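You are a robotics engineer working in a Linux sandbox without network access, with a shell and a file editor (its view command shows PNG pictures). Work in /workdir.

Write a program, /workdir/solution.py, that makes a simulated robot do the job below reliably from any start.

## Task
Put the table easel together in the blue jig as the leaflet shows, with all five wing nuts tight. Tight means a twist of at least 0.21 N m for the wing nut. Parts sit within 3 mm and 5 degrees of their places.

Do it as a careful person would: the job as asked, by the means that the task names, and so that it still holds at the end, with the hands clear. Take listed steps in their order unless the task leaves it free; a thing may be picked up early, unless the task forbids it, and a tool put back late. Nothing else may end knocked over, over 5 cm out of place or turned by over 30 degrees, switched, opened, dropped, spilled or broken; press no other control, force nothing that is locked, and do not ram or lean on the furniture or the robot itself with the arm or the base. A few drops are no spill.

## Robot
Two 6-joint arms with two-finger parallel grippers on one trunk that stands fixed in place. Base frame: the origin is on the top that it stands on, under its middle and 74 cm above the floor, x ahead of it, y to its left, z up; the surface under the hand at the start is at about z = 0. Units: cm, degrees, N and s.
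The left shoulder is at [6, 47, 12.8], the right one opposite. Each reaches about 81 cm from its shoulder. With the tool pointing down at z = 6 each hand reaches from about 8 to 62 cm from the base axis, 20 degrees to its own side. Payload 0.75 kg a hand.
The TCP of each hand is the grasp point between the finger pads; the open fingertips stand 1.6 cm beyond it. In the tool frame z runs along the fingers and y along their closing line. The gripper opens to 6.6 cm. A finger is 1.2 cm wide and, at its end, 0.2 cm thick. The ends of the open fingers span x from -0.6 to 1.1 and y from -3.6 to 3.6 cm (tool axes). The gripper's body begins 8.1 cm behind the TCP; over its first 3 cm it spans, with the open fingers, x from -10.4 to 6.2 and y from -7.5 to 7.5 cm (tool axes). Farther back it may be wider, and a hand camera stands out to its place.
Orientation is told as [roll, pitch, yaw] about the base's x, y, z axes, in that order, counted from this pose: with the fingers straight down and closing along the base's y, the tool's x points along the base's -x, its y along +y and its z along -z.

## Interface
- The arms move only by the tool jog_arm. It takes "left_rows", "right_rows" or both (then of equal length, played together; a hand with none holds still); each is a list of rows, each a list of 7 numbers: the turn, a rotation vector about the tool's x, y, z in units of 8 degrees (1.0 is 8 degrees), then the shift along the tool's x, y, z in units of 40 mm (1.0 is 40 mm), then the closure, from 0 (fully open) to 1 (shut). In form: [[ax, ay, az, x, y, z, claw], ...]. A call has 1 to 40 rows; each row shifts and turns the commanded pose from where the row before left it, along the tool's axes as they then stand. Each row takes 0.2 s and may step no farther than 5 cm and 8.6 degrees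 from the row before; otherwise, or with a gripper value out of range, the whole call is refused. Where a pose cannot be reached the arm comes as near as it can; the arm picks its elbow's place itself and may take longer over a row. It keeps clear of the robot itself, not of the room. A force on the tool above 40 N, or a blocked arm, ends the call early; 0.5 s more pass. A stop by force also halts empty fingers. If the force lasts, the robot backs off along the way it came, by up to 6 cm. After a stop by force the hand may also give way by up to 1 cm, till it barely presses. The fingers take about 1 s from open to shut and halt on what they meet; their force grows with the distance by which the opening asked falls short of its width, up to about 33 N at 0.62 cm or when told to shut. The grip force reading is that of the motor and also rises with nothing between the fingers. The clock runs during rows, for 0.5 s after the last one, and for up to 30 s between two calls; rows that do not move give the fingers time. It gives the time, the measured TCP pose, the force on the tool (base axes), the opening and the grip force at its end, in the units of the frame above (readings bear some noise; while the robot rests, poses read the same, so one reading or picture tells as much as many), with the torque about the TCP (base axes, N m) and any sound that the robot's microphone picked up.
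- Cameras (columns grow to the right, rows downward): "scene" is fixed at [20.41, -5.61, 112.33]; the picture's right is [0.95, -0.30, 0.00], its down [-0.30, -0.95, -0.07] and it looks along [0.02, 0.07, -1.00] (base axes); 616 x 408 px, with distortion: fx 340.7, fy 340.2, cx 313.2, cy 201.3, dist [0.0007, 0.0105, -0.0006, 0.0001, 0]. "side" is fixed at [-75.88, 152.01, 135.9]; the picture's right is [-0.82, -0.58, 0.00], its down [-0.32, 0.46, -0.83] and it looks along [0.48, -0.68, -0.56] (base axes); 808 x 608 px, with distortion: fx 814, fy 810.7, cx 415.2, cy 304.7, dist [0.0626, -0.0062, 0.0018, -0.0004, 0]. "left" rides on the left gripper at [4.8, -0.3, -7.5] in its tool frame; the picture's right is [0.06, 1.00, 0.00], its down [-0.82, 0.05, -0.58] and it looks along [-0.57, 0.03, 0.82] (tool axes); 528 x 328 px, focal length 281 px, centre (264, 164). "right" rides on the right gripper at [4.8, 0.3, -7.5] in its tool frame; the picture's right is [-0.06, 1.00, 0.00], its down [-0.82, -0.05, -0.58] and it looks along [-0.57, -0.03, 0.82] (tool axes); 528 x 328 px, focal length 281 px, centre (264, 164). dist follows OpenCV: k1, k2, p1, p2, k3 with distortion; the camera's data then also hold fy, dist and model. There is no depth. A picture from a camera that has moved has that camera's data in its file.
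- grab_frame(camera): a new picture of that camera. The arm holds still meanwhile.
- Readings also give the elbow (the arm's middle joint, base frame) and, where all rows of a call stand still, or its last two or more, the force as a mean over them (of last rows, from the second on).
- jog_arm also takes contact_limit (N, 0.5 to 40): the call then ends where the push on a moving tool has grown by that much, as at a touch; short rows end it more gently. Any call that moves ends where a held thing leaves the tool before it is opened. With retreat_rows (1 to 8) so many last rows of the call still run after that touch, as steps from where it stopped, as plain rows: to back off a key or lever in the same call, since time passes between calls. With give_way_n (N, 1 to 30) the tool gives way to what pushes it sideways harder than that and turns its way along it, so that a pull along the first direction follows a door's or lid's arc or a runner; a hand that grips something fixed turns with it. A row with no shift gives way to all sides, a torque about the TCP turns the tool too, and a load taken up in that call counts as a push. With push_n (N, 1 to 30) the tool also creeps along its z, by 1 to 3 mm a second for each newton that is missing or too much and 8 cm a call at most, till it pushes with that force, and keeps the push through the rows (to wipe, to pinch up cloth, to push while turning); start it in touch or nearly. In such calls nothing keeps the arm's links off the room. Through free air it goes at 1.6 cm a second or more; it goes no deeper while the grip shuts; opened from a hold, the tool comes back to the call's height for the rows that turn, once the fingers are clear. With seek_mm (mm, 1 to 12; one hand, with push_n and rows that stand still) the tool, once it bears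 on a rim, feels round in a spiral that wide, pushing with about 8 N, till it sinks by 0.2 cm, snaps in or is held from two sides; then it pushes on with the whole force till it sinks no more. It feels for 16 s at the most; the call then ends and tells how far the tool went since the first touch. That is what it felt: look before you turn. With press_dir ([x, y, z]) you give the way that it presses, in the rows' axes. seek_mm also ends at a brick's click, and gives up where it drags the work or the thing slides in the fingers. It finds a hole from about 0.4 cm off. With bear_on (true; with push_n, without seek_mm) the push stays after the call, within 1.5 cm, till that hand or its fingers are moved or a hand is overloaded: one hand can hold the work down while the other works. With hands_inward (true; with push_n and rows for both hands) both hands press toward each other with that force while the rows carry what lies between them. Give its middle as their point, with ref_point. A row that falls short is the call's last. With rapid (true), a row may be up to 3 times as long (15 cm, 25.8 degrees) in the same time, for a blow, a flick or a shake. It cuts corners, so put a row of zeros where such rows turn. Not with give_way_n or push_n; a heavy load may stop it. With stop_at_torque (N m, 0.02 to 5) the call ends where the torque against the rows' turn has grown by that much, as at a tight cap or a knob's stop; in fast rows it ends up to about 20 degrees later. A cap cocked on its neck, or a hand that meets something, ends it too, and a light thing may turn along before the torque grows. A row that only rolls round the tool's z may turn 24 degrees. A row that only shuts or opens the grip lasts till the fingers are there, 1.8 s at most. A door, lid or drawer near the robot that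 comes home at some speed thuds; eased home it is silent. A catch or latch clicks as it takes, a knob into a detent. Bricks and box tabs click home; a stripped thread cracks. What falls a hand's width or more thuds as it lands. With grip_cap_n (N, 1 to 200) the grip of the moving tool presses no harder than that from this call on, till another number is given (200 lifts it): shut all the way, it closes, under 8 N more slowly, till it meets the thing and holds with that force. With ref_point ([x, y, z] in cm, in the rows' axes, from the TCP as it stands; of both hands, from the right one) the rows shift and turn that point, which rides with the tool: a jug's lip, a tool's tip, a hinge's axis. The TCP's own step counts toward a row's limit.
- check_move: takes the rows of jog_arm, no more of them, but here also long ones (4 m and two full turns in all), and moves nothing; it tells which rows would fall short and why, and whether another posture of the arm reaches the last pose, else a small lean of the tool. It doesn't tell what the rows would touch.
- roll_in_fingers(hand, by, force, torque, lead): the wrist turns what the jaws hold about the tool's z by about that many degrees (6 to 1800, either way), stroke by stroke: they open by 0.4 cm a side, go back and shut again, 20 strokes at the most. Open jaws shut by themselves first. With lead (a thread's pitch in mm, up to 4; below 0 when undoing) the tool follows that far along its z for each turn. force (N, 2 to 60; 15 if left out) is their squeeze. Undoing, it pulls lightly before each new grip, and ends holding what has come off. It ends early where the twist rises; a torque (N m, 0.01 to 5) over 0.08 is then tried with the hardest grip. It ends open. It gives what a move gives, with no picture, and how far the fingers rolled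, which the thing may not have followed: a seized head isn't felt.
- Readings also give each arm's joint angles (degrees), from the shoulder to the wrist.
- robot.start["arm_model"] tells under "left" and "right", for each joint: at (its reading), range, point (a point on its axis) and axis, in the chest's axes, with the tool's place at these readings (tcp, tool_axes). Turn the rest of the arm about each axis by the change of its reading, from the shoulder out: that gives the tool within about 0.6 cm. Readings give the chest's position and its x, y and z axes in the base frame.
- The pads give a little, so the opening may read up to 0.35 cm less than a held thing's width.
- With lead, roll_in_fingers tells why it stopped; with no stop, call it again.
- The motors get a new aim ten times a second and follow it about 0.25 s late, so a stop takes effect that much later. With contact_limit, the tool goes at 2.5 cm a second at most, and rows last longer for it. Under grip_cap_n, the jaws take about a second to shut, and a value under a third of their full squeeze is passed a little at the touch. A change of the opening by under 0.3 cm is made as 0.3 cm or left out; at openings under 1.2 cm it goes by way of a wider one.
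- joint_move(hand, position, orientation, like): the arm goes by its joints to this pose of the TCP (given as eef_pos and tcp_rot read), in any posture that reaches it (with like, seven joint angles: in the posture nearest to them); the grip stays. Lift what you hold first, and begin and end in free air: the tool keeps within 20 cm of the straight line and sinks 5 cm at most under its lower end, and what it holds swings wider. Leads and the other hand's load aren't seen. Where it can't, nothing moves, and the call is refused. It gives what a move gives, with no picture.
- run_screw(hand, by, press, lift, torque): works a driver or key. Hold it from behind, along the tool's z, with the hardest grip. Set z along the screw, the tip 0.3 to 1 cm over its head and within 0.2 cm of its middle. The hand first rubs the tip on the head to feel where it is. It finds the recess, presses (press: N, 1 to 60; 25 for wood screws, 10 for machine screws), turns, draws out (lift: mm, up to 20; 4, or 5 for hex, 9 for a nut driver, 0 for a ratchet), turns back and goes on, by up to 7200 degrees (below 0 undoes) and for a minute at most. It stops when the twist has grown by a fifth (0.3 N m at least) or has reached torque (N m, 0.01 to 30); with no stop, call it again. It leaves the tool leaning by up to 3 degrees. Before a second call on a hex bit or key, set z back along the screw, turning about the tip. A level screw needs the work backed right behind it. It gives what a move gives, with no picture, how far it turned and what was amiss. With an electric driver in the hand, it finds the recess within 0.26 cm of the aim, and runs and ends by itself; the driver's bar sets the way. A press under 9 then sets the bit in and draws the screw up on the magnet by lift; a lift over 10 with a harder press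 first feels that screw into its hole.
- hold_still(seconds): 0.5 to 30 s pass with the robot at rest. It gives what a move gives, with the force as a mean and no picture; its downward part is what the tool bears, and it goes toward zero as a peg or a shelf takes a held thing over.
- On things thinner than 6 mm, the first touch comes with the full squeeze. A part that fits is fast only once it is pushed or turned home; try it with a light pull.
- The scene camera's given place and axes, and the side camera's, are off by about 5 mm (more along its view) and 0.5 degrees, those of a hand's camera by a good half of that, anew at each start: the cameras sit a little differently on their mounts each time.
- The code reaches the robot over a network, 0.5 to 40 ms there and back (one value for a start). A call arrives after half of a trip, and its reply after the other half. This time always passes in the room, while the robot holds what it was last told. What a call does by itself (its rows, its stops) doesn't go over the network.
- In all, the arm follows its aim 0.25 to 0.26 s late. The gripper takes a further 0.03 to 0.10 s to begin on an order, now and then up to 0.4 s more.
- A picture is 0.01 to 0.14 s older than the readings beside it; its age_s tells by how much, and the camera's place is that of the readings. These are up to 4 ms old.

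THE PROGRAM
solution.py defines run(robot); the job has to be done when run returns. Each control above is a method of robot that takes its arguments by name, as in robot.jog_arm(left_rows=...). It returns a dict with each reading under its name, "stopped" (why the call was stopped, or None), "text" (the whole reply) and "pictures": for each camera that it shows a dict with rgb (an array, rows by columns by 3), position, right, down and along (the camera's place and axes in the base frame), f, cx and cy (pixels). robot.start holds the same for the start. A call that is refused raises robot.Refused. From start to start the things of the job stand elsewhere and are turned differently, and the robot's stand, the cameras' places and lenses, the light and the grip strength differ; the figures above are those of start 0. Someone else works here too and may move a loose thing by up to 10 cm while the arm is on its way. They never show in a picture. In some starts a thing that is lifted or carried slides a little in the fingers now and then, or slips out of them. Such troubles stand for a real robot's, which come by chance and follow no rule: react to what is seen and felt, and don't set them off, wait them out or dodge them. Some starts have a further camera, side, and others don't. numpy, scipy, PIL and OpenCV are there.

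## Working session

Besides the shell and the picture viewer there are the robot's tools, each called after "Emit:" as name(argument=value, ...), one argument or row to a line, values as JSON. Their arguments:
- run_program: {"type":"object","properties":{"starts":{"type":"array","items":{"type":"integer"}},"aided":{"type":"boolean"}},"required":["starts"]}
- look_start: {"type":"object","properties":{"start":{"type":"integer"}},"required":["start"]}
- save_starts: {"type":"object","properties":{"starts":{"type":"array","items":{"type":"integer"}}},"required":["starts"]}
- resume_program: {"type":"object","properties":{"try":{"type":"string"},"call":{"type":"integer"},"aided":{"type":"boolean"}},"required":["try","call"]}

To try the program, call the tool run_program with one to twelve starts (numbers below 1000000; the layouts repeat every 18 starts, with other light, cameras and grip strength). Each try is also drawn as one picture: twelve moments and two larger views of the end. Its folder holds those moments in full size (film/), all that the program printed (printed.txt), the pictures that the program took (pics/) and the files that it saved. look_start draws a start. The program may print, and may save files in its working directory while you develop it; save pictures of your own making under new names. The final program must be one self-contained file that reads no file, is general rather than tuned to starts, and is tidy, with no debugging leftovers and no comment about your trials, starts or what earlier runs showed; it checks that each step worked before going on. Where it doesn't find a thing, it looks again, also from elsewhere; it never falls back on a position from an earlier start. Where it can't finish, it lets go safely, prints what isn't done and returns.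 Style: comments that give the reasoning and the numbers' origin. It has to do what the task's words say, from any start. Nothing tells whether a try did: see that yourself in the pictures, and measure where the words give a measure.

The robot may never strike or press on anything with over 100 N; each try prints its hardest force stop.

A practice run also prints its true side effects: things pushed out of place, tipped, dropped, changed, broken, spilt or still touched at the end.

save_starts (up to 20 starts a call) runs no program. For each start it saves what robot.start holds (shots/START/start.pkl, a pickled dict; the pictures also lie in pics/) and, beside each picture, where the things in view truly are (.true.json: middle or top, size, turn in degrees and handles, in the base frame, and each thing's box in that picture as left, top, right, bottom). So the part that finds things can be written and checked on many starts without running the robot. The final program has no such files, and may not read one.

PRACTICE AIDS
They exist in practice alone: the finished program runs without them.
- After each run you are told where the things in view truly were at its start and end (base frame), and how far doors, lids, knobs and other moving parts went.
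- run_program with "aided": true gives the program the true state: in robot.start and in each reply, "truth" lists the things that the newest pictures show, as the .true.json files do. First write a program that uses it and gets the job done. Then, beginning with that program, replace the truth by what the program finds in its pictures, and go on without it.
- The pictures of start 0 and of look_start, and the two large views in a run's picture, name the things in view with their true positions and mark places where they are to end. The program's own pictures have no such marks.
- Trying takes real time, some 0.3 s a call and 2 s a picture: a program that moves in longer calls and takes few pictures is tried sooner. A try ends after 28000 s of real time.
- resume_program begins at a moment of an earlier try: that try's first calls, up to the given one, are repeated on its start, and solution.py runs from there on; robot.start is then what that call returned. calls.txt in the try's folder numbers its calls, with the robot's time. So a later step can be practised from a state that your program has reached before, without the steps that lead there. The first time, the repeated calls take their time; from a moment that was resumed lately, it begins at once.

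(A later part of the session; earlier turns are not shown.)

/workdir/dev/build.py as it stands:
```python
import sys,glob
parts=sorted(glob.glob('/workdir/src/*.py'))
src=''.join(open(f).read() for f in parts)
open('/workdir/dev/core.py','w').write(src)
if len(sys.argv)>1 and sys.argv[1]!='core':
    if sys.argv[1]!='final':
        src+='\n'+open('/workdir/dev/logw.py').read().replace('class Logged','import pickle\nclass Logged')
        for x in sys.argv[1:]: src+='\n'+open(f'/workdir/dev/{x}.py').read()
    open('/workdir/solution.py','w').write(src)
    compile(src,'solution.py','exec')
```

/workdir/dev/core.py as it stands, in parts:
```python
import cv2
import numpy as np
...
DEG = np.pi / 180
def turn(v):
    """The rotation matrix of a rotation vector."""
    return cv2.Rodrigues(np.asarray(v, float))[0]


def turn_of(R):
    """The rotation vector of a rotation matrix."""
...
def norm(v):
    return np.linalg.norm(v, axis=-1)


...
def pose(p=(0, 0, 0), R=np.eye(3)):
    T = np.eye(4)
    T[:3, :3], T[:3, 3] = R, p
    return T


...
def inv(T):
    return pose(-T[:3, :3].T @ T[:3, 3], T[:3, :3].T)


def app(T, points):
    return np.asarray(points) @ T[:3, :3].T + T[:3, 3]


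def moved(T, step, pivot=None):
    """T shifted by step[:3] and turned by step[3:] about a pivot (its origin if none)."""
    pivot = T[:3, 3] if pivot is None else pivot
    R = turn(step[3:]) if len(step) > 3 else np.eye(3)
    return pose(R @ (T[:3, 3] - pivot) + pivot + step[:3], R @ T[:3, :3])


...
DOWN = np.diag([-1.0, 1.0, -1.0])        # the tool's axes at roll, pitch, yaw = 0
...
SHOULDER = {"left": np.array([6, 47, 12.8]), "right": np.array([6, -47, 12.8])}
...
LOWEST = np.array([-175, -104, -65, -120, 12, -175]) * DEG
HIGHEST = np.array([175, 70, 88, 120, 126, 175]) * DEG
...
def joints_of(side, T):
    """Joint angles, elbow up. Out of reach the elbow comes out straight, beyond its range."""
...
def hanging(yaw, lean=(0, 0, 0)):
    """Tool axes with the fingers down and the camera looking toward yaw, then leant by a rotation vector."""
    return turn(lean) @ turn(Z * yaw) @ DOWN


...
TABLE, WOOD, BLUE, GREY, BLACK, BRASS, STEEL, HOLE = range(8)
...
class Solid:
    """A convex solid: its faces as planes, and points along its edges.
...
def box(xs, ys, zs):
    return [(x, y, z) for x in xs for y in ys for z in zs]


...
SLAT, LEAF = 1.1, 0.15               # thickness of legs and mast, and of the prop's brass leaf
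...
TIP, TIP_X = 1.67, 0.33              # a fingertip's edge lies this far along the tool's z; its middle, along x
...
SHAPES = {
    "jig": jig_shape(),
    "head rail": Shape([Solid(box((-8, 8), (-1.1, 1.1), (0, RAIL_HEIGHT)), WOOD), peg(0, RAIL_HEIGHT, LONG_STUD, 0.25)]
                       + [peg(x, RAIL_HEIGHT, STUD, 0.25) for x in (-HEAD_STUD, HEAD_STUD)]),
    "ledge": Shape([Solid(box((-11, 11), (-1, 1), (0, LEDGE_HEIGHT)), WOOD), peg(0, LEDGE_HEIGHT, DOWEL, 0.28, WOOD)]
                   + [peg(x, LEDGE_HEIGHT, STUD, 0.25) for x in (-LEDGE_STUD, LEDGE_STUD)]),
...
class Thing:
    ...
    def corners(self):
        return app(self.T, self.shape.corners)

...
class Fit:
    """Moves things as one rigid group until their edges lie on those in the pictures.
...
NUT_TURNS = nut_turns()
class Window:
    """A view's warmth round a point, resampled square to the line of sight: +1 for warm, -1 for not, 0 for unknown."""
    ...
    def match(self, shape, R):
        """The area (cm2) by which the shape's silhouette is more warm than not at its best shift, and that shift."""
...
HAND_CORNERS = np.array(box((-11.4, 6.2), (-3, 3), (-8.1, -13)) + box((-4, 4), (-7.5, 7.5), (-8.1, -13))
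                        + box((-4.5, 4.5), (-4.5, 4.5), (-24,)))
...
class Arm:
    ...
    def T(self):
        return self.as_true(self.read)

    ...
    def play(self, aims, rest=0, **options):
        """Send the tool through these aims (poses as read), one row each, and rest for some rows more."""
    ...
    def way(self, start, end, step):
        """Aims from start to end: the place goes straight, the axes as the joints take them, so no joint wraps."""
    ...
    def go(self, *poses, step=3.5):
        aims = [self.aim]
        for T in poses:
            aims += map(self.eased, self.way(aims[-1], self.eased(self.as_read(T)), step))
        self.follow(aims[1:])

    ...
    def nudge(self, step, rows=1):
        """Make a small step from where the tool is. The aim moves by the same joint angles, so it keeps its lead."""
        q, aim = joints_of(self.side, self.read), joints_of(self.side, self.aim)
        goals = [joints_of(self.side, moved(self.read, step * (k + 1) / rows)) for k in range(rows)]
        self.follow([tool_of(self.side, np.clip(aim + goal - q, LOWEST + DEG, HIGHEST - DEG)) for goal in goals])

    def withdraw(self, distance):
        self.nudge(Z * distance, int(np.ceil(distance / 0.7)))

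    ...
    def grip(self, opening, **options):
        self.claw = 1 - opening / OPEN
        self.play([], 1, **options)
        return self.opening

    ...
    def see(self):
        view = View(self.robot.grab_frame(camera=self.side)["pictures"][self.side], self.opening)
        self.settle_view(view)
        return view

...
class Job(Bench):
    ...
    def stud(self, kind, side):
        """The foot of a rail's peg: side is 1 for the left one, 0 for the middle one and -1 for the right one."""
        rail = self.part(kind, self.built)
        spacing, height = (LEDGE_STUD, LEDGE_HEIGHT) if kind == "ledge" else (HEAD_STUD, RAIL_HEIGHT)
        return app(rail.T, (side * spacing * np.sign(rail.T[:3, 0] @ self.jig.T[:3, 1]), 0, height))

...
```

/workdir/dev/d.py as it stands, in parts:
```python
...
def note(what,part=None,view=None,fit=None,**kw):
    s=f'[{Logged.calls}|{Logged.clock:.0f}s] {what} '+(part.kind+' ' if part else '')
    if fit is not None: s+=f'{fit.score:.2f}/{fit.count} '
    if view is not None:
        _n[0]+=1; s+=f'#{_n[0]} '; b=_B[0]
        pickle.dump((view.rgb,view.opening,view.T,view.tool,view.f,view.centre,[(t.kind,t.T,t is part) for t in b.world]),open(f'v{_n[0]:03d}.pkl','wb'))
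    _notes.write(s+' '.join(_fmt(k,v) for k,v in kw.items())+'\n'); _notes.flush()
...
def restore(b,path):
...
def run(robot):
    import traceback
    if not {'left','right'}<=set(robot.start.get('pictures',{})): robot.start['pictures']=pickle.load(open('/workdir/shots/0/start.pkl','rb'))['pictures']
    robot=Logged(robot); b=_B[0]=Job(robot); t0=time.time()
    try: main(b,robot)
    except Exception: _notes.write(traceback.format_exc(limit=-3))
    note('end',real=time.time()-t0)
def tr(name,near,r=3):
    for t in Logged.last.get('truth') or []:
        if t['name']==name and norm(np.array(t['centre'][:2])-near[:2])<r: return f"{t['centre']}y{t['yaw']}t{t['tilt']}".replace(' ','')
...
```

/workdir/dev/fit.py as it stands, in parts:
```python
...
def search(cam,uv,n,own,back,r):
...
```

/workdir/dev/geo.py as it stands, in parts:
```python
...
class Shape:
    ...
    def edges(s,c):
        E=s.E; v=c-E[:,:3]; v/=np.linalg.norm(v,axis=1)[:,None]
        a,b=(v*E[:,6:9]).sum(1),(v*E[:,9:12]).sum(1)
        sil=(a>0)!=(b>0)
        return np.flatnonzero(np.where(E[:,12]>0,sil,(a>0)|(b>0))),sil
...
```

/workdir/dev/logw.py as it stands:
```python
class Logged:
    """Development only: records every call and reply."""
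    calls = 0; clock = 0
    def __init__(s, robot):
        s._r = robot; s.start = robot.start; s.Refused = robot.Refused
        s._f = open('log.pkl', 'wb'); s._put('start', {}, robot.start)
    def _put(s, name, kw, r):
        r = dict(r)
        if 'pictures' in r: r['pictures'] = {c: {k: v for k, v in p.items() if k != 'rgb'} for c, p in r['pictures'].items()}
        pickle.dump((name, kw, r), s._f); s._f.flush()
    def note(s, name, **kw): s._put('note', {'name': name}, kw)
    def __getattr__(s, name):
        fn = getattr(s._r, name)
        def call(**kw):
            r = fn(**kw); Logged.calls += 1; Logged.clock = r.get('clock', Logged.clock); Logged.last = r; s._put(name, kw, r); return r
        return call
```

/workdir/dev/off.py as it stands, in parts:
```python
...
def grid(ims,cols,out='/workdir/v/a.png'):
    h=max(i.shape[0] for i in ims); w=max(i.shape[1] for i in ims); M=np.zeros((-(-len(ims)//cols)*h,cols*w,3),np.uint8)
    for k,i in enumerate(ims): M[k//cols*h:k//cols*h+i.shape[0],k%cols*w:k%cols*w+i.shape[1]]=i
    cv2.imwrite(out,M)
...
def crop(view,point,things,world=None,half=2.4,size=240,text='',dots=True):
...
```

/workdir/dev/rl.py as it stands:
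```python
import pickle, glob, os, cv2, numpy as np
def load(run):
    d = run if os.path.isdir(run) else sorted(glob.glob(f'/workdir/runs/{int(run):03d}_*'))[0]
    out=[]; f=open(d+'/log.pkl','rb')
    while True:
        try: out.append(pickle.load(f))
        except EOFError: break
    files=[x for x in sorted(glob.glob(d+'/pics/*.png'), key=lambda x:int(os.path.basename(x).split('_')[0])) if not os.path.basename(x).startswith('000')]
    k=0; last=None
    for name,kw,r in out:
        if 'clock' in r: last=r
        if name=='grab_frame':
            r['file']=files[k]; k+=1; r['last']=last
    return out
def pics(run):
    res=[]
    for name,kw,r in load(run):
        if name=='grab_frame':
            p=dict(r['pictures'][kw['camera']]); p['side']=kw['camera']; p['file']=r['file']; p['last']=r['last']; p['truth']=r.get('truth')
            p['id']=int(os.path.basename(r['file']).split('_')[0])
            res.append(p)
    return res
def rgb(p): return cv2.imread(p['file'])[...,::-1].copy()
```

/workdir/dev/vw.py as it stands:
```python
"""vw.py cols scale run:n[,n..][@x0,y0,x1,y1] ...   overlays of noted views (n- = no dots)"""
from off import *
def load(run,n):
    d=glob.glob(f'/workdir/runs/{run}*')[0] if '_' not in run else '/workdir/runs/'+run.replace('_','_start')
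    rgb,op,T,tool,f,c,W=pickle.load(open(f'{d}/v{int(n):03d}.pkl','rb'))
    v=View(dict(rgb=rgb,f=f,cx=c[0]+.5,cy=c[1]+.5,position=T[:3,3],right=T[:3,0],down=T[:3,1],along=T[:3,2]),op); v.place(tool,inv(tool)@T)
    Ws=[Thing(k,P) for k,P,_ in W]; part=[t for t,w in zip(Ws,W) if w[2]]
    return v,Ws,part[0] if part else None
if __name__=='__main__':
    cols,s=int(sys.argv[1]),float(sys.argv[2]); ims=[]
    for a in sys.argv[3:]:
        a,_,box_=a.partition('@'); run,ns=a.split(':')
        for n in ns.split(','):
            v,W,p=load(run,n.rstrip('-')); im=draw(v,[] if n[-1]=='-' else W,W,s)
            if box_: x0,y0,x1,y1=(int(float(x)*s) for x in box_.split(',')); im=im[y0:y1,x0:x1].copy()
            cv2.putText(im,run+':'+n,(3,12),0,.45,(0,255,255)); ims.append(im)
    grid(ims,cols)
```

```bash
cd /workdir && cat >> src/35_find.py <<'E'


def same_turn(A, B):
    """Whether two turns of a nut differ by under 25 degrees, its two wings being alike."""
    M = A.T @ B
    return abs(M[0, 0] + M[1, 1]) + M[2, 2] > 1 + 2 * np.cos(25 * DEG)


def find_nut(point, views, world):
    """The wing nut near a point, from close views: the turns whose silhouettes match best, refined on the edges.

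    Gives the nut and a rating from 0 to 1."""
    shape = SHAPES["nut"]
    windows = [Window(view, point, world) for view in views]
    areas = np.array([sum(window.match(shape, R)[0] for window in windows) for R in NUT_TURNS])
    turns = []
    for R in NUT_TURNS[np.argsort(-areas)[:60]]:
        if len(turns) < 4 and not any(same_turn(R, other) for other in turns):
            turns.append(R)
    rated = []
    for R in turns:
        shifts = np.concatenate([window.match(shape, R)[1] for window in windows])
        axes = np.vstack([window.axes for window in windows])
        shift = np.linalg.solve(axes.T @ axes + 0.003 * np.eye(3), axes.T @ shifts)
        nut = Thing("nut", pose(point + shift - R @ shape.middle, R))
        # The views disagree by a millimetre or two; each is moved to agree with the rest.
        moved_views = [copy(view) for view in views]
        for view, window, rest in zip(moved_views, windows, (axes @ shift - shifts).reshape(-1, 2)):
            view.T = moved(view.T, rest @ window.axes)
        fit = Fit([(view, nut) for view in moved_views], world, (0.2, 0.2, 0.2, 10, 10, 10), (6, 4, 3, 3, 2, 2))
        area = sum(window.match(shape, nut.T[:3, :3])[0] for window in windows)
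        rated.append((fit.score, area / areas.max(), areas.max() / len(views), nut))
    return rated
E
sed -i 's/^import cv2$/from copy import copy\n\nimport cv2/' src/10_space.py; python dev/build.py core
cat > dev/t13.py <<'E'
from off import *
import core; core.note=lambda *a,**k:None
from vw import load
from multiprocessing import Pool
def one(job):
    run,c,(p,peak,n,T)=job; cv2.setNumThreads(1)
    V=[load(run,n-1),load(run,n)]; W=V[1][1]; V=[v[0] for v in V]
    for v in V: v.cast=c
    t0=time.time(); R=find_nut(p,V,W); T=min(T,key=lambda T:norm(app(T,SHAPES['nut'].middle)-p)) if T else np.eye(4)
    tilt=np.arccos(T[2,2])/DEG
    s=f'{run} t{tilt:.0f} A{R[0][2]:.1f}'
    for sc,ar,_,nut in R:
        low=nut.corners[:,2].min()
        s+=f' | {sc:.2f} {ar:.2f} t{np.arccos(nut.T[2,2])/DEG:.0f} r{np.arcsin(abs(nut.T[2,0]))/DEG:.0f} e{np.arccos(min(1,abs(nut.T[:3,0]@T[:3,0])))/DEG:.0f}'
    best=max(R,key=lambda r:r[0]+r[1])[3]
    return s+f' low {best.corners[:,2].min():.2f} d{norm(best.middle-app(T,SHAPES["nut"].middle)):.1f}',[crop(v,best.middle,[best],W+[best],size=150,text=run[4:]+f' t{tilt:.0f}') for v in V]
if __name__=='__main__':
    jobs=[]
    for d in sorted(glob.glob('/workdir/runs/022_*')):
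        c,out=pickle.load(open(d+'/nuts.pkl','rb')); jobs+=[('022_'+d.split('start')[1],c,o) for o in out]
    t0=time.time(); res=Pool(os.cpu_count()).map(one,jobs); print(time.time()-t0,os.cpu_count())
    for s,_ in res: print(s)
    grid([i for _,ims in res for i in ims],10)
E
python dev/t13.py
```

```text
53.9745032787323 2
022_0 t74 A3.9 | 0.70 1.02 t74 r23 e23 | 0.52 1.00 t116 r1 e2 | 0.53 0.96 t104 r27 e27 | 0.61 0.97 t76 r6 e6 low 0.19 d0.5
022_0 t123 A3.6 | 0.83 1.01 t123 r9 e9 | 0.50 0.93 t66 r41 e41 | 0.88 1.00 t122 r10 e10 | 0.45 0.92 t114 r24 e24 low 0.98 d0.6
022_0 t64 A3.8 | 0.75 1.00 t61 r18 e18 | 0.56 0.98 t110 r29 e29 | 0.38 0.95 t107 r1 e3 | 0.69 0.98 t60 r21 e21 low 0.17 d0.6
022_0 t115 A3.8 | 0.80 1.01 t121 r3 e3 | 0.79 1.01 t118 r1 e1 | 0.52 0.96 t77 r14 e15 | 0.55 0.96 t79 r3 e3 low 1.10 d0.4
022_0 t115 A4.0 | 0.78 0.99 t117 r2 e2 | 0.49 0.95 t71 r17 e17 | 0.52 0.93 t63 r7 e8 | 0.67 0.98 t116 r10 e10 low 0.50 d0.6
022_1 t88 A3.7 | 0.66 1.00 t95 r20 e20 | 0.51 0.96 t79 r24 e24 | 0.54 0.94 t101 r16 e21 | 0.43 0.95 t65 r21 e23 low -0.35 d1.0
022_1 t115 A3.8 | 0.68 1.02 t118 r2 e2 | 0.63 0.98 t98 r1 e1 | 0.61 1.00 t117 r13 e13 | 0.56 0.95 t78 r15 e15 low 0.72 d0.7
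022_1 t115 A3.9 | 0.74 1.01 t113 r1 e2 | 0.57 0.98 t49 r11 e12 | 0.51 0.97 t48 r12 e12 | 0.44 0.91 t80 r12 e12 low 0.42 d0.6
022_1 t115 A3.9 | 0.68 1.02 t118 r5 e5 | 0.59 0.99 t82 r8 e8 | 0.69 1.01 t114 r1 e1 | 0.63 0.97 t91 r5 e5 low 1.14 d0.5
022_1 t115 A3.7 | 0.60 1.00 t116 r7 e7 | 0.64 1.00 t82 r1 e1 | 0.46 0.94 t88 r22 e22 | 0.68 1.02 t118 r2 e2 low 0.87 d0.6
022_14 t0 A2.2 | 0.83 1.13 t1 r1 e1 | 0.62 1.03 t21 r21 e21 | 0.60 0.98 t26 r26 e26 | 0.59 0.94 t135 r45 e45 low -0.32 d0.4
022_14 t115 A3.9 | 0.56 1.00 t111 r5 e5 | 0.46 0.99 t79 r1 e1 | 0.57 0.99 t111 r8 e8 | 0.54 0.99 t119 r6 e8 low 0.92 d0.4
022_14 t118 A4.0 | 0.66 1.00 t117 r1 e1 | 0.48 0.98 t80 r0 e1 | 0.58 0.98 t118 r13 e13 | 0.41 0.98 t69 r8 e8 low 0.98 d0.3
022_14 t115 A3.7 | 0.67 1.02 t112 r2 e3 | 0.67 1.03 t118 r2 e3 | 0.45 1.01 t78 r6 e6 | 0.47 1.01 t80 r6 e6 low -0.49 d0.5
022_15 t81 A3.5 | 0.50 1.01 t74 r28 e28 | 0.59 0.99 t87 r29 e29 | 0.40 0.95 t66 r17 e19 | 0.51 0.90 t88 r36 e37 low 0.55 d0.7
022_15 t115 A4.0 | 0.71 1.00 t116 r2 e2 | 0.53 0.95 t60 r5 e8 | 0.65 0.98 t104 r3 e4 | 0.52 0.95 t48 r18 e19 low 1.74 d0.7
022_15 t62 A4.0 | 0.63 1.00 t64 r5 e5 | 0.49 0.98 t98 r6 e6 | 0.46 0.97 t98 r5 e5 | 0.58 0.98 t63 r18 e19 low 0.62 d0.7
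022_15 t115 A3.9 | 0.67 1.00 t120 r1 e1 | 0.50 0.99 t118 r14 e14 | 0.49 0.92 t66 r4 e6 | 0.44 0.92 t63 r26 e26 low 1.28 d0.3
022_15 t120 A3.9 | 0.67 1.01 t120 r4 e4 | 0.45 0.94 t67 r24 e24 | 0.48 0.97 t63 r0 e1 | 0.56 0.96 t121 r21 e22 low 1.65 d0.7
022_17 t115 A4.0 | 0.48 0.99 t110 r8 e8 | 0.46 0.96 t79 r2 e4 | 0.46 0.98 t111 r8 e8 | 0.48 0.95 t77 r26 e26 low -0.06 d0.3
022_17 t115 A3.9 | 0.47 0.99 t110 r7 e7 | 0.45 0.96 t93 r1 e2 | 0.43 0.95 t91 r23 e24 | 0.46 0.96 t110 r5 e5 low 1.44 d0.6
022_17 t0 A2.4 | 0.79 1.00 t4 r4 e4 | 0.50 0.86 t152 r28 e28 | 0.47 0.88 t161 r10 e10 | 0.47 0.93 t20 r20 e20 low 1.19 d0.3
022_17 t115 A3.7 | 0.36 1.00 t115 r3 e3 | 0.39 0.98 t63 r15 e15 | 0.37 0.97 t69 r4 e4 | 0.34 0.99 t112 r15 e15 low -0.56 d0.3
022_17 t0 A2.3 | 0.50 0.99 t3 r2 e2 | 0.48 0.94 t160 r17 e17 | 0.56 1.00 t4 r4 e4 | 0.46 0.99 t156 r12 e12 low 1.21 d0.3
022_4 t75 A3.8 | 0.73 0.98 t76 r25 e25 | 0.56 0.98 t88 r20 e20 | 0.56 0.96 t76 r10 e13 | 0.44 0.92 t107 r14 e14 low 0.09 d0.1
022_4 t115 A3.9 | 0.78 1.01 t119 r2 e2 | 0.64 1.01 t117 r5 e5 | 0.53 0.96 t67 r16 e16 | 0.48 0.94 t81 r6 e6 low 1.34 d0.3
022_4 t115 A3.9 | 0.74 1.03 t115 r0 e0 | 0.57 0.99 t45 r4 e4 | 0.61 0.97 t55 r18 e18 | 0.55 0.96 t98 r1 e1 low 1.49 d0.4
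022_4 t115 A3.9 | 0.81 1.01 t114 r2 e2 | 0.53 0.98 t50 r8 e8 | 0.53 0.96 t70 r14 e14 | 0.74 1.00 t117 r6 e6 low 1.44 d0.4
022_4 t139 A2.7 | 0.78 1.01 t138 r29 e29 | 0.49 0.89 t29 r26 e26 | 0.54 0.84 t33 r30 e40 | 0.45 0.89 t147 r6 e6 low 0.13 d0.2
022_6 t122 A3.9 | 0.64 1.01 t125 r6 e6 | 0.56 1.00 t67 r7 e7 | 0.51 0.95 t85 r13 e14 | 0.67 1.00 t130 r11 e11 low 1.26 d0.9
022_6 t115 A4.0 | 0.44 1.00 t110 r6 e6 | 0.46 0.97 t70 r14 e14 | 0.49 0.98 t111 r8 e8 | 0.35 0.97 t81 r5 e5 low 1.50 d0.8
022_6 t115 A3.9 | 0.74 1.01 t117 r0 e0 | 0.55 0.97 t80 r13 e13 | 0.59 0.97 t83 r5 e5 | 0.61 0.97 t115 r16 e16 low 1.62 d0.9
022_6 t115 A3.9 | 0.49 0.99 t78 r0 e0 | 0.64 1.01 t118 r1 e2 | 0.55 1.00 t117 r13 e13 | 0.49 0.95 t89 r21 e21 low 1.60 d0.9
022_8 t115 A3.8 | 0.53 1.00 t91 r11 e11 | 0.61 0.99 t113 r6 e6 | 0.61 0.98 t113 r1 e2 | 0.57 0.99 t93 r7 e7 low 1.09 d0.2
022_8 t75 A3.8 | 0.73 1.00 t76 r26 e26 | 0.50 0.97 t90 r3 e3 | 0.55 0.97 t76 r11 e13 | 0.53 0.96 t90 r30 e30 low -0.28 d0.3
022_8 t115 A4.0 | 0.41 0.99 t112 r7 e7 | 0.50 0.98 t77 r1 e2 | 0.49 0.98 t116 r19 e20 | 0.50 0.92 t79 r27 e28 low 0.05 d0.7
022_8 t118 A3.8 | 0.78 1.01 t117 r7 e7 | 0.61 0.98 t63 r11 e11 | 0.83 1.01 t115 r1 e1 | 0.57 0.96 t64 r5 e6 low 0.82 d0.3
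022_8 t115 A3.9 | 0.70 1.00 t119 r3 e3 | 0.65 0.96 t82 r4 e4 | 0.60 0.97 t119 r12 e12 | 0.62 0.92 t73 r25 e25 low 0.87 d0.1
```

View /workdir/v/a.png

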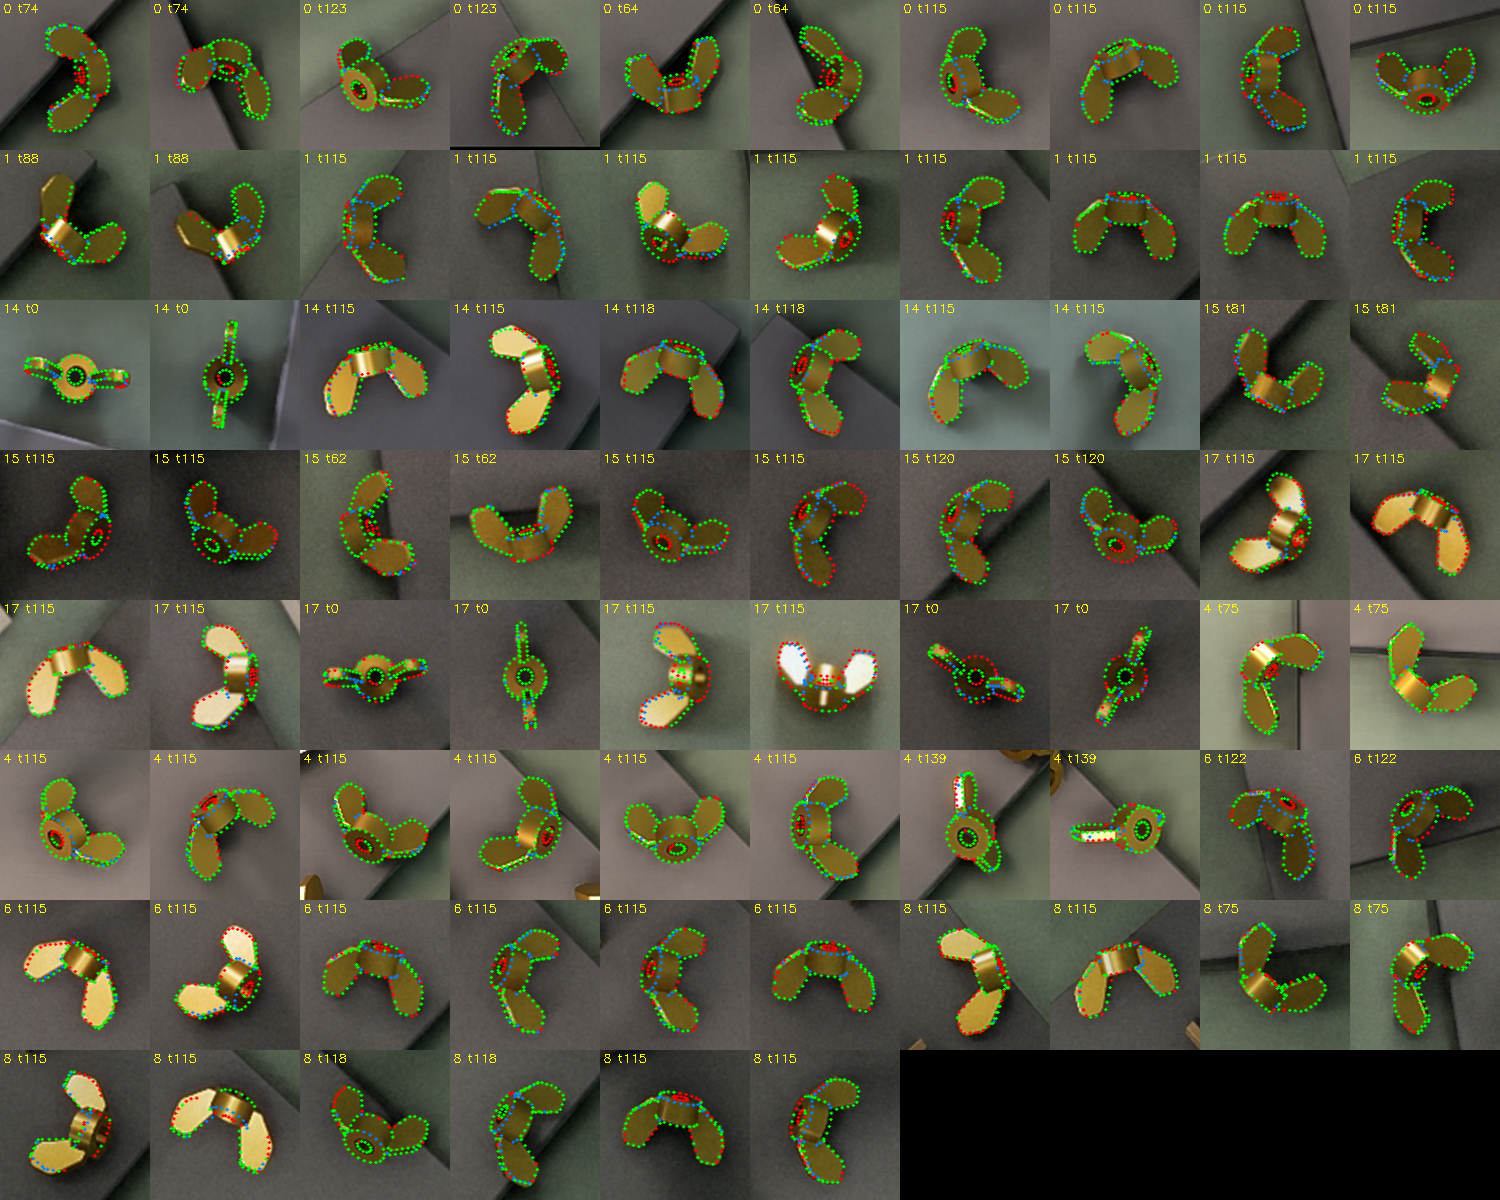

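```bash
cd /workdir && cat > dev/e4.py <<'E'
def main(b,robot):
    restore(b,'/workdir/runs/019_start11/ck_on.pkl')
    a=b.right; S=b.stud('ledge',-1); P=S+(-.08,.13,.04+SLAT+.85+TIP)
    def roll(deg,per,**o):
        n=int(np.ceil(abs(deg)/per)); return a.play([a.aim@pose(R=turn(Z*deg*DEG*(i+1)/n)) for i in range(n)],0,**o)
    def q5(): return joints_of(a.side,a.read)[5]/DEG
    def aq5(): return joints_of(a.side,a.aim)[5]/DEG
    def say(w,st=None,pic=True):
        v=a.see() if pic else None
        note(w,None,v,st=st,p=a.T[:3,3]-P,F=a.force,M=a.torque[2],op=a.opening,q5=q5(),tr=tr('wing nut',S-X*.8) if pic else '')
    say('on'); a.nudge(Z*.5); say('eased'); a.grip(4.4); say('open')
    for k in range(4):
        a.nudge(np.r_[.6*(P-a.T[:3,3]),0,0,0])
        if k: roll(-150-aq5(),24)
        a.grip(1.5); st=roll(70-aq5(),24,stop_at_torque=.15); say('stroke',st)
        if st: break
        a.grip(4.4)
    a.grip(4.4); roll(-220,24); a.grip(0); a.withdraw(1.5); say('pulled')
E
python dev/build.py d e4; python - <<'E'
import sys; sys.path.insert(0,'/workdir/dev')
import rl
L=rl.load('/workdir/runs/022_start14')
for i,(n,kw,r) in enumerate(L):
    if 'out of reach' in r.get('text',''): print(r['text'][:600]); print(L[i-2][2]['right_joint angles'],len(kw['right_rows']))
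print(L[0][2]['arm_model']['right'])
E
```

```text
clock: 64.9
left_eef_pos: [30.0, 36.06, 23.87]
left_tcp_rot: [0.4, -0.1, -20.1]
left_force: [1.1, -0.5, -0.5]
left_ft_torque: [-0.01, 0.0, -0.02]
left_opening: 6.6
left_grip_force: 0.0
left_joint angles: [24.8, -18.1, 0.0, 106.8, -0.4, 91.2, 4.7]
left_elbow: [2.71, 48.51, 43.21]
right_eef_pos: [20.03, -46.44, 9.61]
right_tcp_rot: [4.3, 14.9, 49.1]
right_force: [-2.9, 0.4, 0.8]
right_ft_torque: [0.04, 0.21, -0.05]
right_opening: 6.6
right_grip_force: 0.1
right_joint angles: [10.5, -26.3, 0.0, 143.0, -6.0, 77.8, -36.1]
right_elbow: [-1.81, -48.5, 42.3]
right hand out of reach, approached as far 
[79.5, -26.0, 0.0, 146.3, -8.0, 66.4, -34.7] 14
{'at': [9.19, -1.34, 0.0, 81.17, -0.08, 101.02, 9.15], 'range': [[-175.0, 175.0], [-104.0, 70.0], [0.0, 0.0], [2.0, 178.0], [-175.0, 175.0], [-105.0, 126.0], [-175.0, 175.0]], 'point': [[6.0, -47.0, -4.8], [6.0, -47.0, 0.0], [6.0, -47.0, 0.0], [11.19, -46.16, 30.13], [30.62, -43.02, 33.67], [40.33, -41.45, 35.43], [40.18, -41.48, 24.96]], 'axis': [[0.0, 0.0, 1.0], [-0.1597, 0.9872, 0.0], [0.0, 0.0, 0.0], [-0.1597, 0.9872, 0.0], [0.9716, 0.1572, 0.1766], [-0.1595, 0.9872, -0.0013], [-0.0145, -0.0037, -0.9999]], 'slides': [False, False, False, False, False, False, False], 'tcp': [40.05, -41.52, 15.46], 'tool_axes': [[-0.9999, 0.0004, 0.0137], [0.0004, 1.0, -0.0037], [-0.0137, -0.0037, -0.9999]]}
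```

Emit:
resume_program(
  try="019_start11",
  call=359,
  aided=true,
)

```text
start 11: the program ran to its end; ended at 472 s after 33 calls; force stops 0; side effects: easel nut0 is still touched; picture: runs/023_start11/film.png
truly, at the start (base frame, cm): picture ledge middle [33.1, -23.4, 3.8], turned 1.0 degrees; head rail middle [36.3, -27.0, 3.0], turned 1.0 degrees; easel leg middle [31.9, 37.0, 1.7], turned -90.0 degrees; easel leg middle [31.9, 31.4, 1.7], turned -90.0 degrees; easel mast middle [32.1, 25.8, 1.7], turned -90.0 degrees; hinged prop middle [42.0, 20.2, 1.5], turned -90.0 degrees; thick washer middle [42.3, -37.2, 2.1], turned -89.0 degrees; wing nut middle [17.5, -35.7, 0.9], turned 86.0 degrees; wing nut middle [26.5, -37.6, 1.6], turned 159.0 degrees; wing nut middle [33.2, -37.1, 1.6], turned 129.0 degrees; wing nut middle [36.3, -41.9, 1.6], turned 68.0 degrees; wing nut middle [40.2, -31.5, 1.6], turned 85.0 degrees; easel jig middle [30.5, -1.6, 2.4], turned -90.0 degrees; prop leg middle [29.8, 20.2, 1.6], turned to 0.0 degrees (shut 0.0, open 30.0); easel leaflet middle [60.5, -6.1, 13.3], turned -91.0 degrees; rail board middle [33.2, -31.4, 1.0], turned -89.0 degrees
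truly, at the end (base frame, cm): picture ledge middle [21.4, -1.7, 4.9], turned 90.0 degrees; head rail middle [39.4, -1.6, 5.7], turned -90.0 degrees; easel leg middle [28.7, 6.3, 6.0], turned -100.0 degrees; easel leg middle [28.7, -9.5, 6.0], turned -80.0 degrees; easel mast middle [32.1, 25.8, 1.7], turned -90.0 degrees; hinged prop middle [42.0, 20.2, 1.5], turned -90.0 degrees; thick washer middle [42.3, -37.2, 2.1], turned -89.0 degrees; wing nut middle [21.3, -10.9, 8.0], turned -149.0 degrees; wing nut middle [26.5, -37.6, 1.6], turned 159.0 degrees; wing nut middle [33.2, -37.1, 1.6], turned 129.0 degrees; wing nut middle [36.3, -41.9, 1.6], turned 68.0 degrees; wing nut middle [40.2, -31.5, 1.6], turned 85.0 degrees; easel jig middle [30.5, -1.6, 2.4], turned -90.0 degrees; leg board middle [32.0, 28.6, 0.6], turned -90.0 degrees; rail board middle [33.2, -31.4, 1.0], turned -89.0 degrees; prop leg middle [29.8, 20.2, 1.6], turned to 0.0 degrees (shut 0.0, open 30.0)
truly, parts that move: prop leg turns from 0 (shut) to 30 (open) degrees: 0 at the start, 0 to 0 on the way, 0 at the end
```

```bash
cd /workdir && cat runs/023_start11/notes.txt | cut -c1-190
```

```text
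[1|0s] on #1 st=None p=-0.18,-0.20,-0.18 F=0.00,0.20,13.10 M=0.02 op=1.24 q5=-149.76 tr=[21.6,-10.8,7.6]y-144.0t0
[3|432s] eased #2 st=None p=-0.16,-0.19,-0.16 F=-1.40,-2.20,1.50 M=0.02 op=1.24 q5=-149.73 tr=[21.6,-10.8,7.6]y-144.0t0
[5|434s] open #3 st=None p=-0.11,-0.23,-0.17 F=0.60,1.20,1.90 M=-0.02 op=4.44 q5=-149.76 tr=[21.5,-10.8,7.6]y-144.0t0
[9|438s] stroke #4 st=None p=-0.08,-0.20,-0.17 F=-1.60,-3.30,0.70 M=0.02 op=1.52 q5=69.77 tr=[21.4,-10.8,7.6]y33.0t1
[15|447s] stroke #5 st=None p=-0.01,-0.09,-0.17 F=-1.50,-5.80,-1.80 M=0.02 op=1.36 q5=69.77 tr=[21.4,-10.8,7.5]y-151.0t1
[21|456s] stroke #6 st=None p=0.11,-0.06,-0.04 F=-0.50,-3.50,0.70 M=0.02 op=1.50 q5=69.92 tr=[21.5,-10.8,7.4]y33.0t0
[27|465s] stroke #7 st=None p=0.05,-0.06,-0.06 F=-0.70,-3.30,-1.60 M=0.05 op=1.40 q5=69.94 tr=[21.4,-10.8,7.4]y-149.0t1
[33|472s] pulled #8 st=None p=-0.13,-0.02,0.54 F=3.60,5.10,-9.30 M=0.02 op=1.24 q5=-149.57 tr=[21.3,-10.9,8.0]y-149.0t2
[33|472s] end real=64.06
```

```bash
cd /workdir && python - <<'E'
import sys; sys.path.insert(0,'/workdir/dev')
from off import *
L=rl.load('/workdir/runs/022_start14')
for i,(n,kw,r) in enumerate(L):
    if 'out of reach' in r.get('text',''):
        print(r['text'][440:900]); p=L[i-2][2]
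        roll,pitch,yaw=np.array(p['right_tcp_rot'])*DEG; T=pose(p['right_eef_pos'],turn(Z*yaw)@turn(Y*pitch)@turn(X*roll)@DOWN)
        for row in kw['right_rows']:
            T=T@pose(np.array(row[3:6])*4,turn(np.array(row[:3])*8*DEG)); print(T[:3,3],joints_of('right',T)/DEG)
        print(joints_of('right',pose(r['right_eef_pos'],turn(Z*r['right_tcp_rot'][2]*DEG)@turn(Y*r['right_tcp_rot'][1]*DEG)@turn(X*r['right_tcp_rot'][0]*DEG)@DOWN))/DEG)
E
```

```text
t_grip_force: 0.1
right_joint angles: [10.5, -26.3, 0.0, 143.0, -6.0, 77.8, -36.1]
right_elbow: [-1.81, -48.5, 42.3]
right hand out of reach, approached as far as the arm can: row 13 (row 13: the arm would meet the robot's body; short by 1.0 cm and 0.0 degrees)
right joints allow a turn about the tool's z of: [210.0, -130.0]
chest position: [0.01, -0.01, 12.8]
chest axes: [[1.0, 0.0, 0.0], [0.0, 1.0, 0.0], [0.0, 0.0, 1.0]]
[ 11.43 -31.63  10.3 ] [ 79.62 -28.77  52.36  -7.74  72.99 -35.14]
[ 11.96 -31.99  10.31] [ 77.29 -28.71  52.31  -7.52  73.46 -34.11]
[ 12.99 -33.12  10.33] [ 72.1  -29.33  52.73  -7.11  74.57 -32.59]
[ 14.02 -34.46  10.35] [ 66.19 -30.17  53.29  -6.75  75.66 -31.77]
[ 15.   -36.02  10.38] [ 59.57 -31.14  53.93  -6.48  76.73 -31.63]
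[ 15.61 -38.06  10.39] [ 52.33 -33.12  55.18  -6.29  78.14 -32.12]
[ 16.24 -39.88  10.4 ] [ 44.62 -34.16  55.82  -6.21  79.17 -33.  ]
[ 17.11 -41.38  10.42] [ 36.65 -33.65  55.58  -6.21  79.54 -34.06]
[ 17.99 -42.88  10.44] [ 28.66 -32.55  54.99  -6.24  79.68 -35.11]
[ 18.86 -44.38  10.46] [ 20.88 -30.89  54.03  -6.24  79.66 -35.94]
[ 19.74 -45.88  10.48] [ 13.48 -28.73  52.71  -6.17  79.56 -36.41]
[ 20.17 -46.63  10.49] [  9.96 -27.5   51.92  -6.1   79.51 -36.47]
[ 20.17 -46.61   8.67] [  9.96 -25.47  54.37  -6.15  75.03 -36.27]
[ 20.17 -46.61   8.67] [  9.96 -25.47  54.37  -6.15  75.03 -36.27]
[ 10.56 -26.4   53.1   -5.94  77.76 -35.98]
```

```bash
cd /workdir && cat > dev/e6.py <<'E'
def main(b,robot):
    a=b.right; b.room.jig=np.array([25.5,-60]); rng=np.random.default_rng(1); out=[]
    a.go(pose((28,-38,18),hanging(20*DEG)))
    def row(A,B):
        s=inv(A)@B; return [*map(float,np.r_[turn_of(s)/DEG/8,s[:3,3]/4,0])]
    while len(out)<330:
        r,az=rng.uniform(10,19),rng.uniform(-20,90)*DEG; la=rng.uniform(0,2*np.pi); lean=rng.uniform(0,38)*DEG
        R=hanging(az+rng.uniform(-160,160)*DEG,lean*np.array([np.cos(la),np.sin(la),0]))
        T=pose(SHOULDER['right']*(1,1,0)+(r*np.cos(az),r*np.sin(az),rng.choice([2,2,3,7,12])),R); q=joints_of('right',T)
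        P=app(T,HAND_CORNERS); d=np.hypot(P[:,0]-6,P[:,1]+47).min()
        if not((q>LOWEST+3*DEG).all() and (q<HIGHEST-3*DEG).all() and 5<d<13): continue
        U=moved(T,np.array([np.cos(az),np.sin(az),0])*14)
        mids=a.way(a.aim,U,20)[2::4]+[U,T]
        rows=[row(A,B) for A,B in zip([a.aim]+mids,mids)]
        try: t=robot.check_move(right_rows=rows)['text']
        except robot.Refused as e: t='REFUSED '+str(e)
        out.append((T,q,len(rows),t))
    pickle.dump(out,open('chk.pkl','wb'))
E
python dev/build.py d e6
```

```text
(no output)
```

Emit:
run_program(
  starts=[14],
  aided=true,
)

```text
start 14: the program ran to its end; ended at 6 s after 331 calls; force stops 0; side effects: none; picture: runs/024_start14/film.png
truly, at the start (base frame, cm): picture ledge middle [28.0, -31.1, 3.8], turned 0.0 degrees; head rail middle [28.0, -36.3, 3.0], turned 0.0 degrees; easel leg middle [25.1, 37.4, 1.7], turned -88.0 degrees; easel leg middle [25.4, 31.8, 1.7], turned -88.0 degrees; easel mast middle [25.7, 26.3, 1.7], turned -88.0 degrees; hinged prop middle [35.8, 21.1, 1.5], turned -88.0 degrees; thick washer middle [37.0, -45.1, 2.1], turned -90.0 degrees; wing nut middle [10.1, -31.9, 0.5], turned -41.0 degrees; wing nut middle [18.5, -46.9, 1.6], turned 44.0 degrees; wing nut middle [39.3, -49.7, 1.6], turned -69.0 degrees; wing nut middle [24.1, -48.3, 1.6], turned -128.0 degrees; wing nut middle [17.4, -25.8, 0.9], turned 5.0 degrees; rail board middle [28.0, -39.1, 1.0], turned -90.0 degrees; blue team shirt middle [55.4, 32.1, 3.1], its own corners (two of the hem, then the upper outer ends) [[58.6, 33.2, 0.9], [56.0, 33.9, 0.1], [49.6, 40.7, 0.1], [58.1, 22.1, 0.2]], the middle of its top edge [51.0, 30.4, 0.2], 21% lying open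; leg board middle [25.5, 29.0, 0.6], turned -88.0 degrees; prop leg middle [23.7, 20.6, 1.6], turned to 0.0 degrees (shut 0.0, open 30.0)
truly, at the end (base frame, cm): picture ledge middle [28.0, -31.1, 3.8], turned 0.0 degrees; head rail middle [28.0, -36.3, 3.0], turned 0.0 degrees; easel leg middle [25.1, 37.4, 1.7], turned -88.0 degrees; easel leg middle [25.4, 31.8, 1.7], turned -88.0 degrees; easel mast middle [25.7, 26.3, 1.7], turned -88.0 degrees; hinged prop middle [35.8, 21.1, 1.5], turned -88.0 degrees; thick washer middle [37.0, -45.1, 2.1], turned -90.0 degrees; wing nut middle [10.1, -31.9, 0.5], turned -41.0 degrees; wing nut middle [18.5, -46.9, 1.6], turned 44.0 degrees; wing nut middle [39.3, -49.7, 1.6], turned -69.0 degrees; wing nut middle [24.1, -48.3, 1.6], turned -128.0 degrees; wing nut middle [17.4, -25.8, 0.9], turned 5.0 degrees; rail board middle [28.0, -39.1, 1.0], turned -90.0 degrees; blue team shirt middle [55.4, 32.1, 3.1], its own corners (two of the hem, then the upper outer ends) [[58.6, 33.2, 0.9], [56.0, 33.9, 0.1], [49.6, 40.7, 0.1], [58.1, 22.1, 0.2]], the middle of its top edge [51.0, 30.4, 0.2], 21% lying open; easel jig middle [25.5, -6.6, 2.4], turned -90.0 degrees; leg board middle [25.5, 29.0, 0.6], turned -88.0 degrees
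truly, parts that move: prop leg turns from 0 (shut) to 30 (open) degrees: 0 at the start, 0 to 0 on the way, 0 at the end
```

```bash
cd /workdir && cat runs/024_start14/notes.txt | cut -c1-190; python - <<'E'
import pickle,re,collections
o=pickle.load(open('/workdir/runs/024_start14/chk.pkl','rb'))
c=collections.Counter(re.sub(r'-?[\d.]+','#',t)[:260] for *_,t in o)
for k,v in c.most_common(8): print(v,k)
print([ (n,t) for _,_,n,t in o if 'body' in t][0])
E
```

```text
[331|2s] end real=72.88
189 every row is in reach
82 right hand would fall short: row # (row #: the arm would meet the robot's body; short by # cm and # degrees; no clear posture reaches the last pose from here)
59 right hand would fall short: row # (row #: the arm would meet the robot's body; short by # cm and # degrees; no clear posture reaches the last pose from here; it does with the tool turned by [#, #, #] degrees about the base axes)
(5, "right hand would fall short: row 5 (row 5: the arm would meet the robot's body; short by 0.6 cm and 0.0 degrees; no clear posture reaches the last pose from here; it does with the tool turned by [-10.0, 28.0, 4.0] degrees about the base axes)")
```

```bash
cd /workdir && cat > dev/t14.py <<'E'
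from off import *
import re
o=pickle.load(open('/workdir/runs/024_start14/chk.pkl','rb'))
bad=np.array(['body' in t for *_,t in o]); short=np.array([float(re.search(r'short by ([\d.]+) cm',t)[1]) if 'body' in t else 0 for *_,t in o])
# tool-frame place of the foot's axis at several heights, and best separating rules
def pts(boxes,step=1.5): return np.vstack([Solid(b,BLACK,step).edges[:,:3] for b in boxes]+[np.array(b) for b in boxes])
def dist(p,T):
    x0,x1,w,wy,z0,top,r2=p
    P=app(T,np.array(box(np.linspace(x0,x1,6),np.linspace(-w,w,3),np.linspace(z0,-13,3))+box(np.linspace(-r2,r2,3),np.linspace(-wy,wy,7),np.linspace(z0,-13,3))))
    return np.hypot(np.hypot(P[:,0]-6,P[:,1]+47),np.maximum(0,P[:,2]-top)).min()
from scipy.optimize import minimize
def loss(v):
    d=np.array([dist(v[:7],T) for T,*_ in o])-v[7]
    return np.log1p(np.exp(np.where(bad,d,-d)*3)).sum()+((v-v0)**2).sum()*.02
v0=np.array([-10.4,6.2,3,7.5,-8.1,16,4,9.])
for v in (v0,minimize(loss,v0,method='Powell',options=dict(maxfev=900)).x):
    d=np.array([dist(v[:7],T) for T,*_ in o]); print(v,'max bad',np.sort(d[bad])[-8:],'min good',np.sort(d[~bad])[:8], 'err',((d<v[7])!=bad).sum())
for (T,q,n,t),dd,s in zip(o,d,short):
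    if (s>0 and dd>v[7]+.3) or (s==0 and dd<v[7]-.5): print(round(dd,1),s,T[:3,3],q/DEG)
E
python dev/t14.py
```

```text
[-10.4   6.2   3.    7.5  -8.1  16.    4.    9. ] max bad [10.19 10.3  10.34 10.75 10.79 11.55 11.72 11.77] min good [5.34 5.41 6.01 6.08 6.16 6.27 6.31 6.36] err 89
[-3.66  3.26  4.15  6.02 -3.28  6.08  1.78 10.92] max bad [11.82 11.82 11.9  11.95 12.38 12.43 12.44 12.88] min good [10.16 10.33 10.36 10.37 10.37 10.4  10.61 10.62] err 32
10.2 0.0 [  7.39 -32.46  12.  ] [ 34.41 -40.37  62.69  34.55  81.75   0.63]
10.3 0.0 [ 16.1 -37.3   3. ] [ 48.98 -35.95  72.44  -4.99  46.17   9.25]
11.7 0.6 [  7.6  -28.13   2.  ] [ 76.47 -21.3   66.78  13.9   36.61 -89.57]
11.3 0.4 [ 21.21 -38.22   3.  ] [ 34.24 -20.37  62.39  -5.03  47.96  76.38]
12.4 0.9 [ 23.54 -52.68   3.  ] [-57.53 -14.06  68.21  47.07  53.46 -87.95]
11.8 0.7 [  8.65 -28.58   2.  ] [ 99.07 -18.48  65.63 -24.42  41.97 -49.81]
10.4 0.0 [ 21.17 -42.5    7.  ] [ 34.12 -32.37  62.28 -15.91  60.84 -96.11]
11.8 3.9 [ 23.04 -41.8    2.  ] [  38.39  -21.41   68.88  -29.54   41.35 -115.38]
10.4 0.0 [  9.8  -33.89   7.  ] [ 71.27 -37.35  63.72   1.96  63.12  17.1 ]
11.6 2.2 [ 17.35 -43.57   7.  ] [ 16.96 -12.61  52.72  -0.08  81.24 -25.42]
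12.4 0.4 [  6.16 -33.27   7.  ] [107.42  -8.98  50.71 -12.49  81.29  -0.91]
11.3 1.9 [ 17.68 -40.81   7.  ] [  22.89  -13.38   51.9     3.4    78.97 -116.95]
11.9 1.8 [ 14.58 -31.78   2.  ] [ 51.25 -30.66  74.37  16.23  30.57  -7.91]
10.4 0.0 [  6.59 -32.44   3.  ] [ 96.76 -15.62  60.13  -7.7   59.43 163.03]
12.4 0.9 [ 20.69 -40.02   2.  ] [ -0.77 -20.4   68.63  29.21  47.37 -50.95]
11.8 0.4 [  9.27 -29.2    2.  ] [114.97  -2.77  59.84 -37.34  59.92 124.58]
12.9 0.6 [ 14.61 -38.23   7.  ] [ 38.31  -6.92  49.94   4.46  84.33 -25.89]
11.9 0.4 [ 20.28 -50.52   7.  ] [-31.91 -10.97  50.91  13.48  78.6  -93.21]
10.4 0.0 [  9.39 -32.63   7.  ] [ 66.25 -30.87  60.6    8.58  64.26 113.24]
```

```bash
cd /workdir && ls runs/022_start14/pics | head -30; python - <<'E'
import cv2,glob,numpy as np
fs=sorted(glob.glob('/workdir/runs/022_start14/pics/*right.png'))
a=[cv2.imread(f)[::-1,::-1] for f in (fs[9],fs[10])]
s=cv2.imread('/workdir/start0/pics/000_side.png'); s=cv2.resize(s[150:400,380:700],None,fx=2,fy=2)
M=np.zeros((656,528+640,3),np.uint8); M[:,:528]=np.vstack(a); M[:500,528:]=s; cv2.imwrite('/workdir/v/a.png',M)
E
```

```text
000_left.json
000_left.png
000_right.json
000_right.png
000_scene.json
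000_scene.png
000_side.json
000_side.png
005_right.json
005_right.png
007_right.json
007_right.png
010_right.json
010_right.png
012_right.json
012_right.png
015_right.json
015_right.png
017_right.json
017_right.png
020_right.json
020_right.png
022_right.json
022_right.png
024_right.json
024_right.png
027_right.json
027_right.png
029_right.json
029_right.png
```

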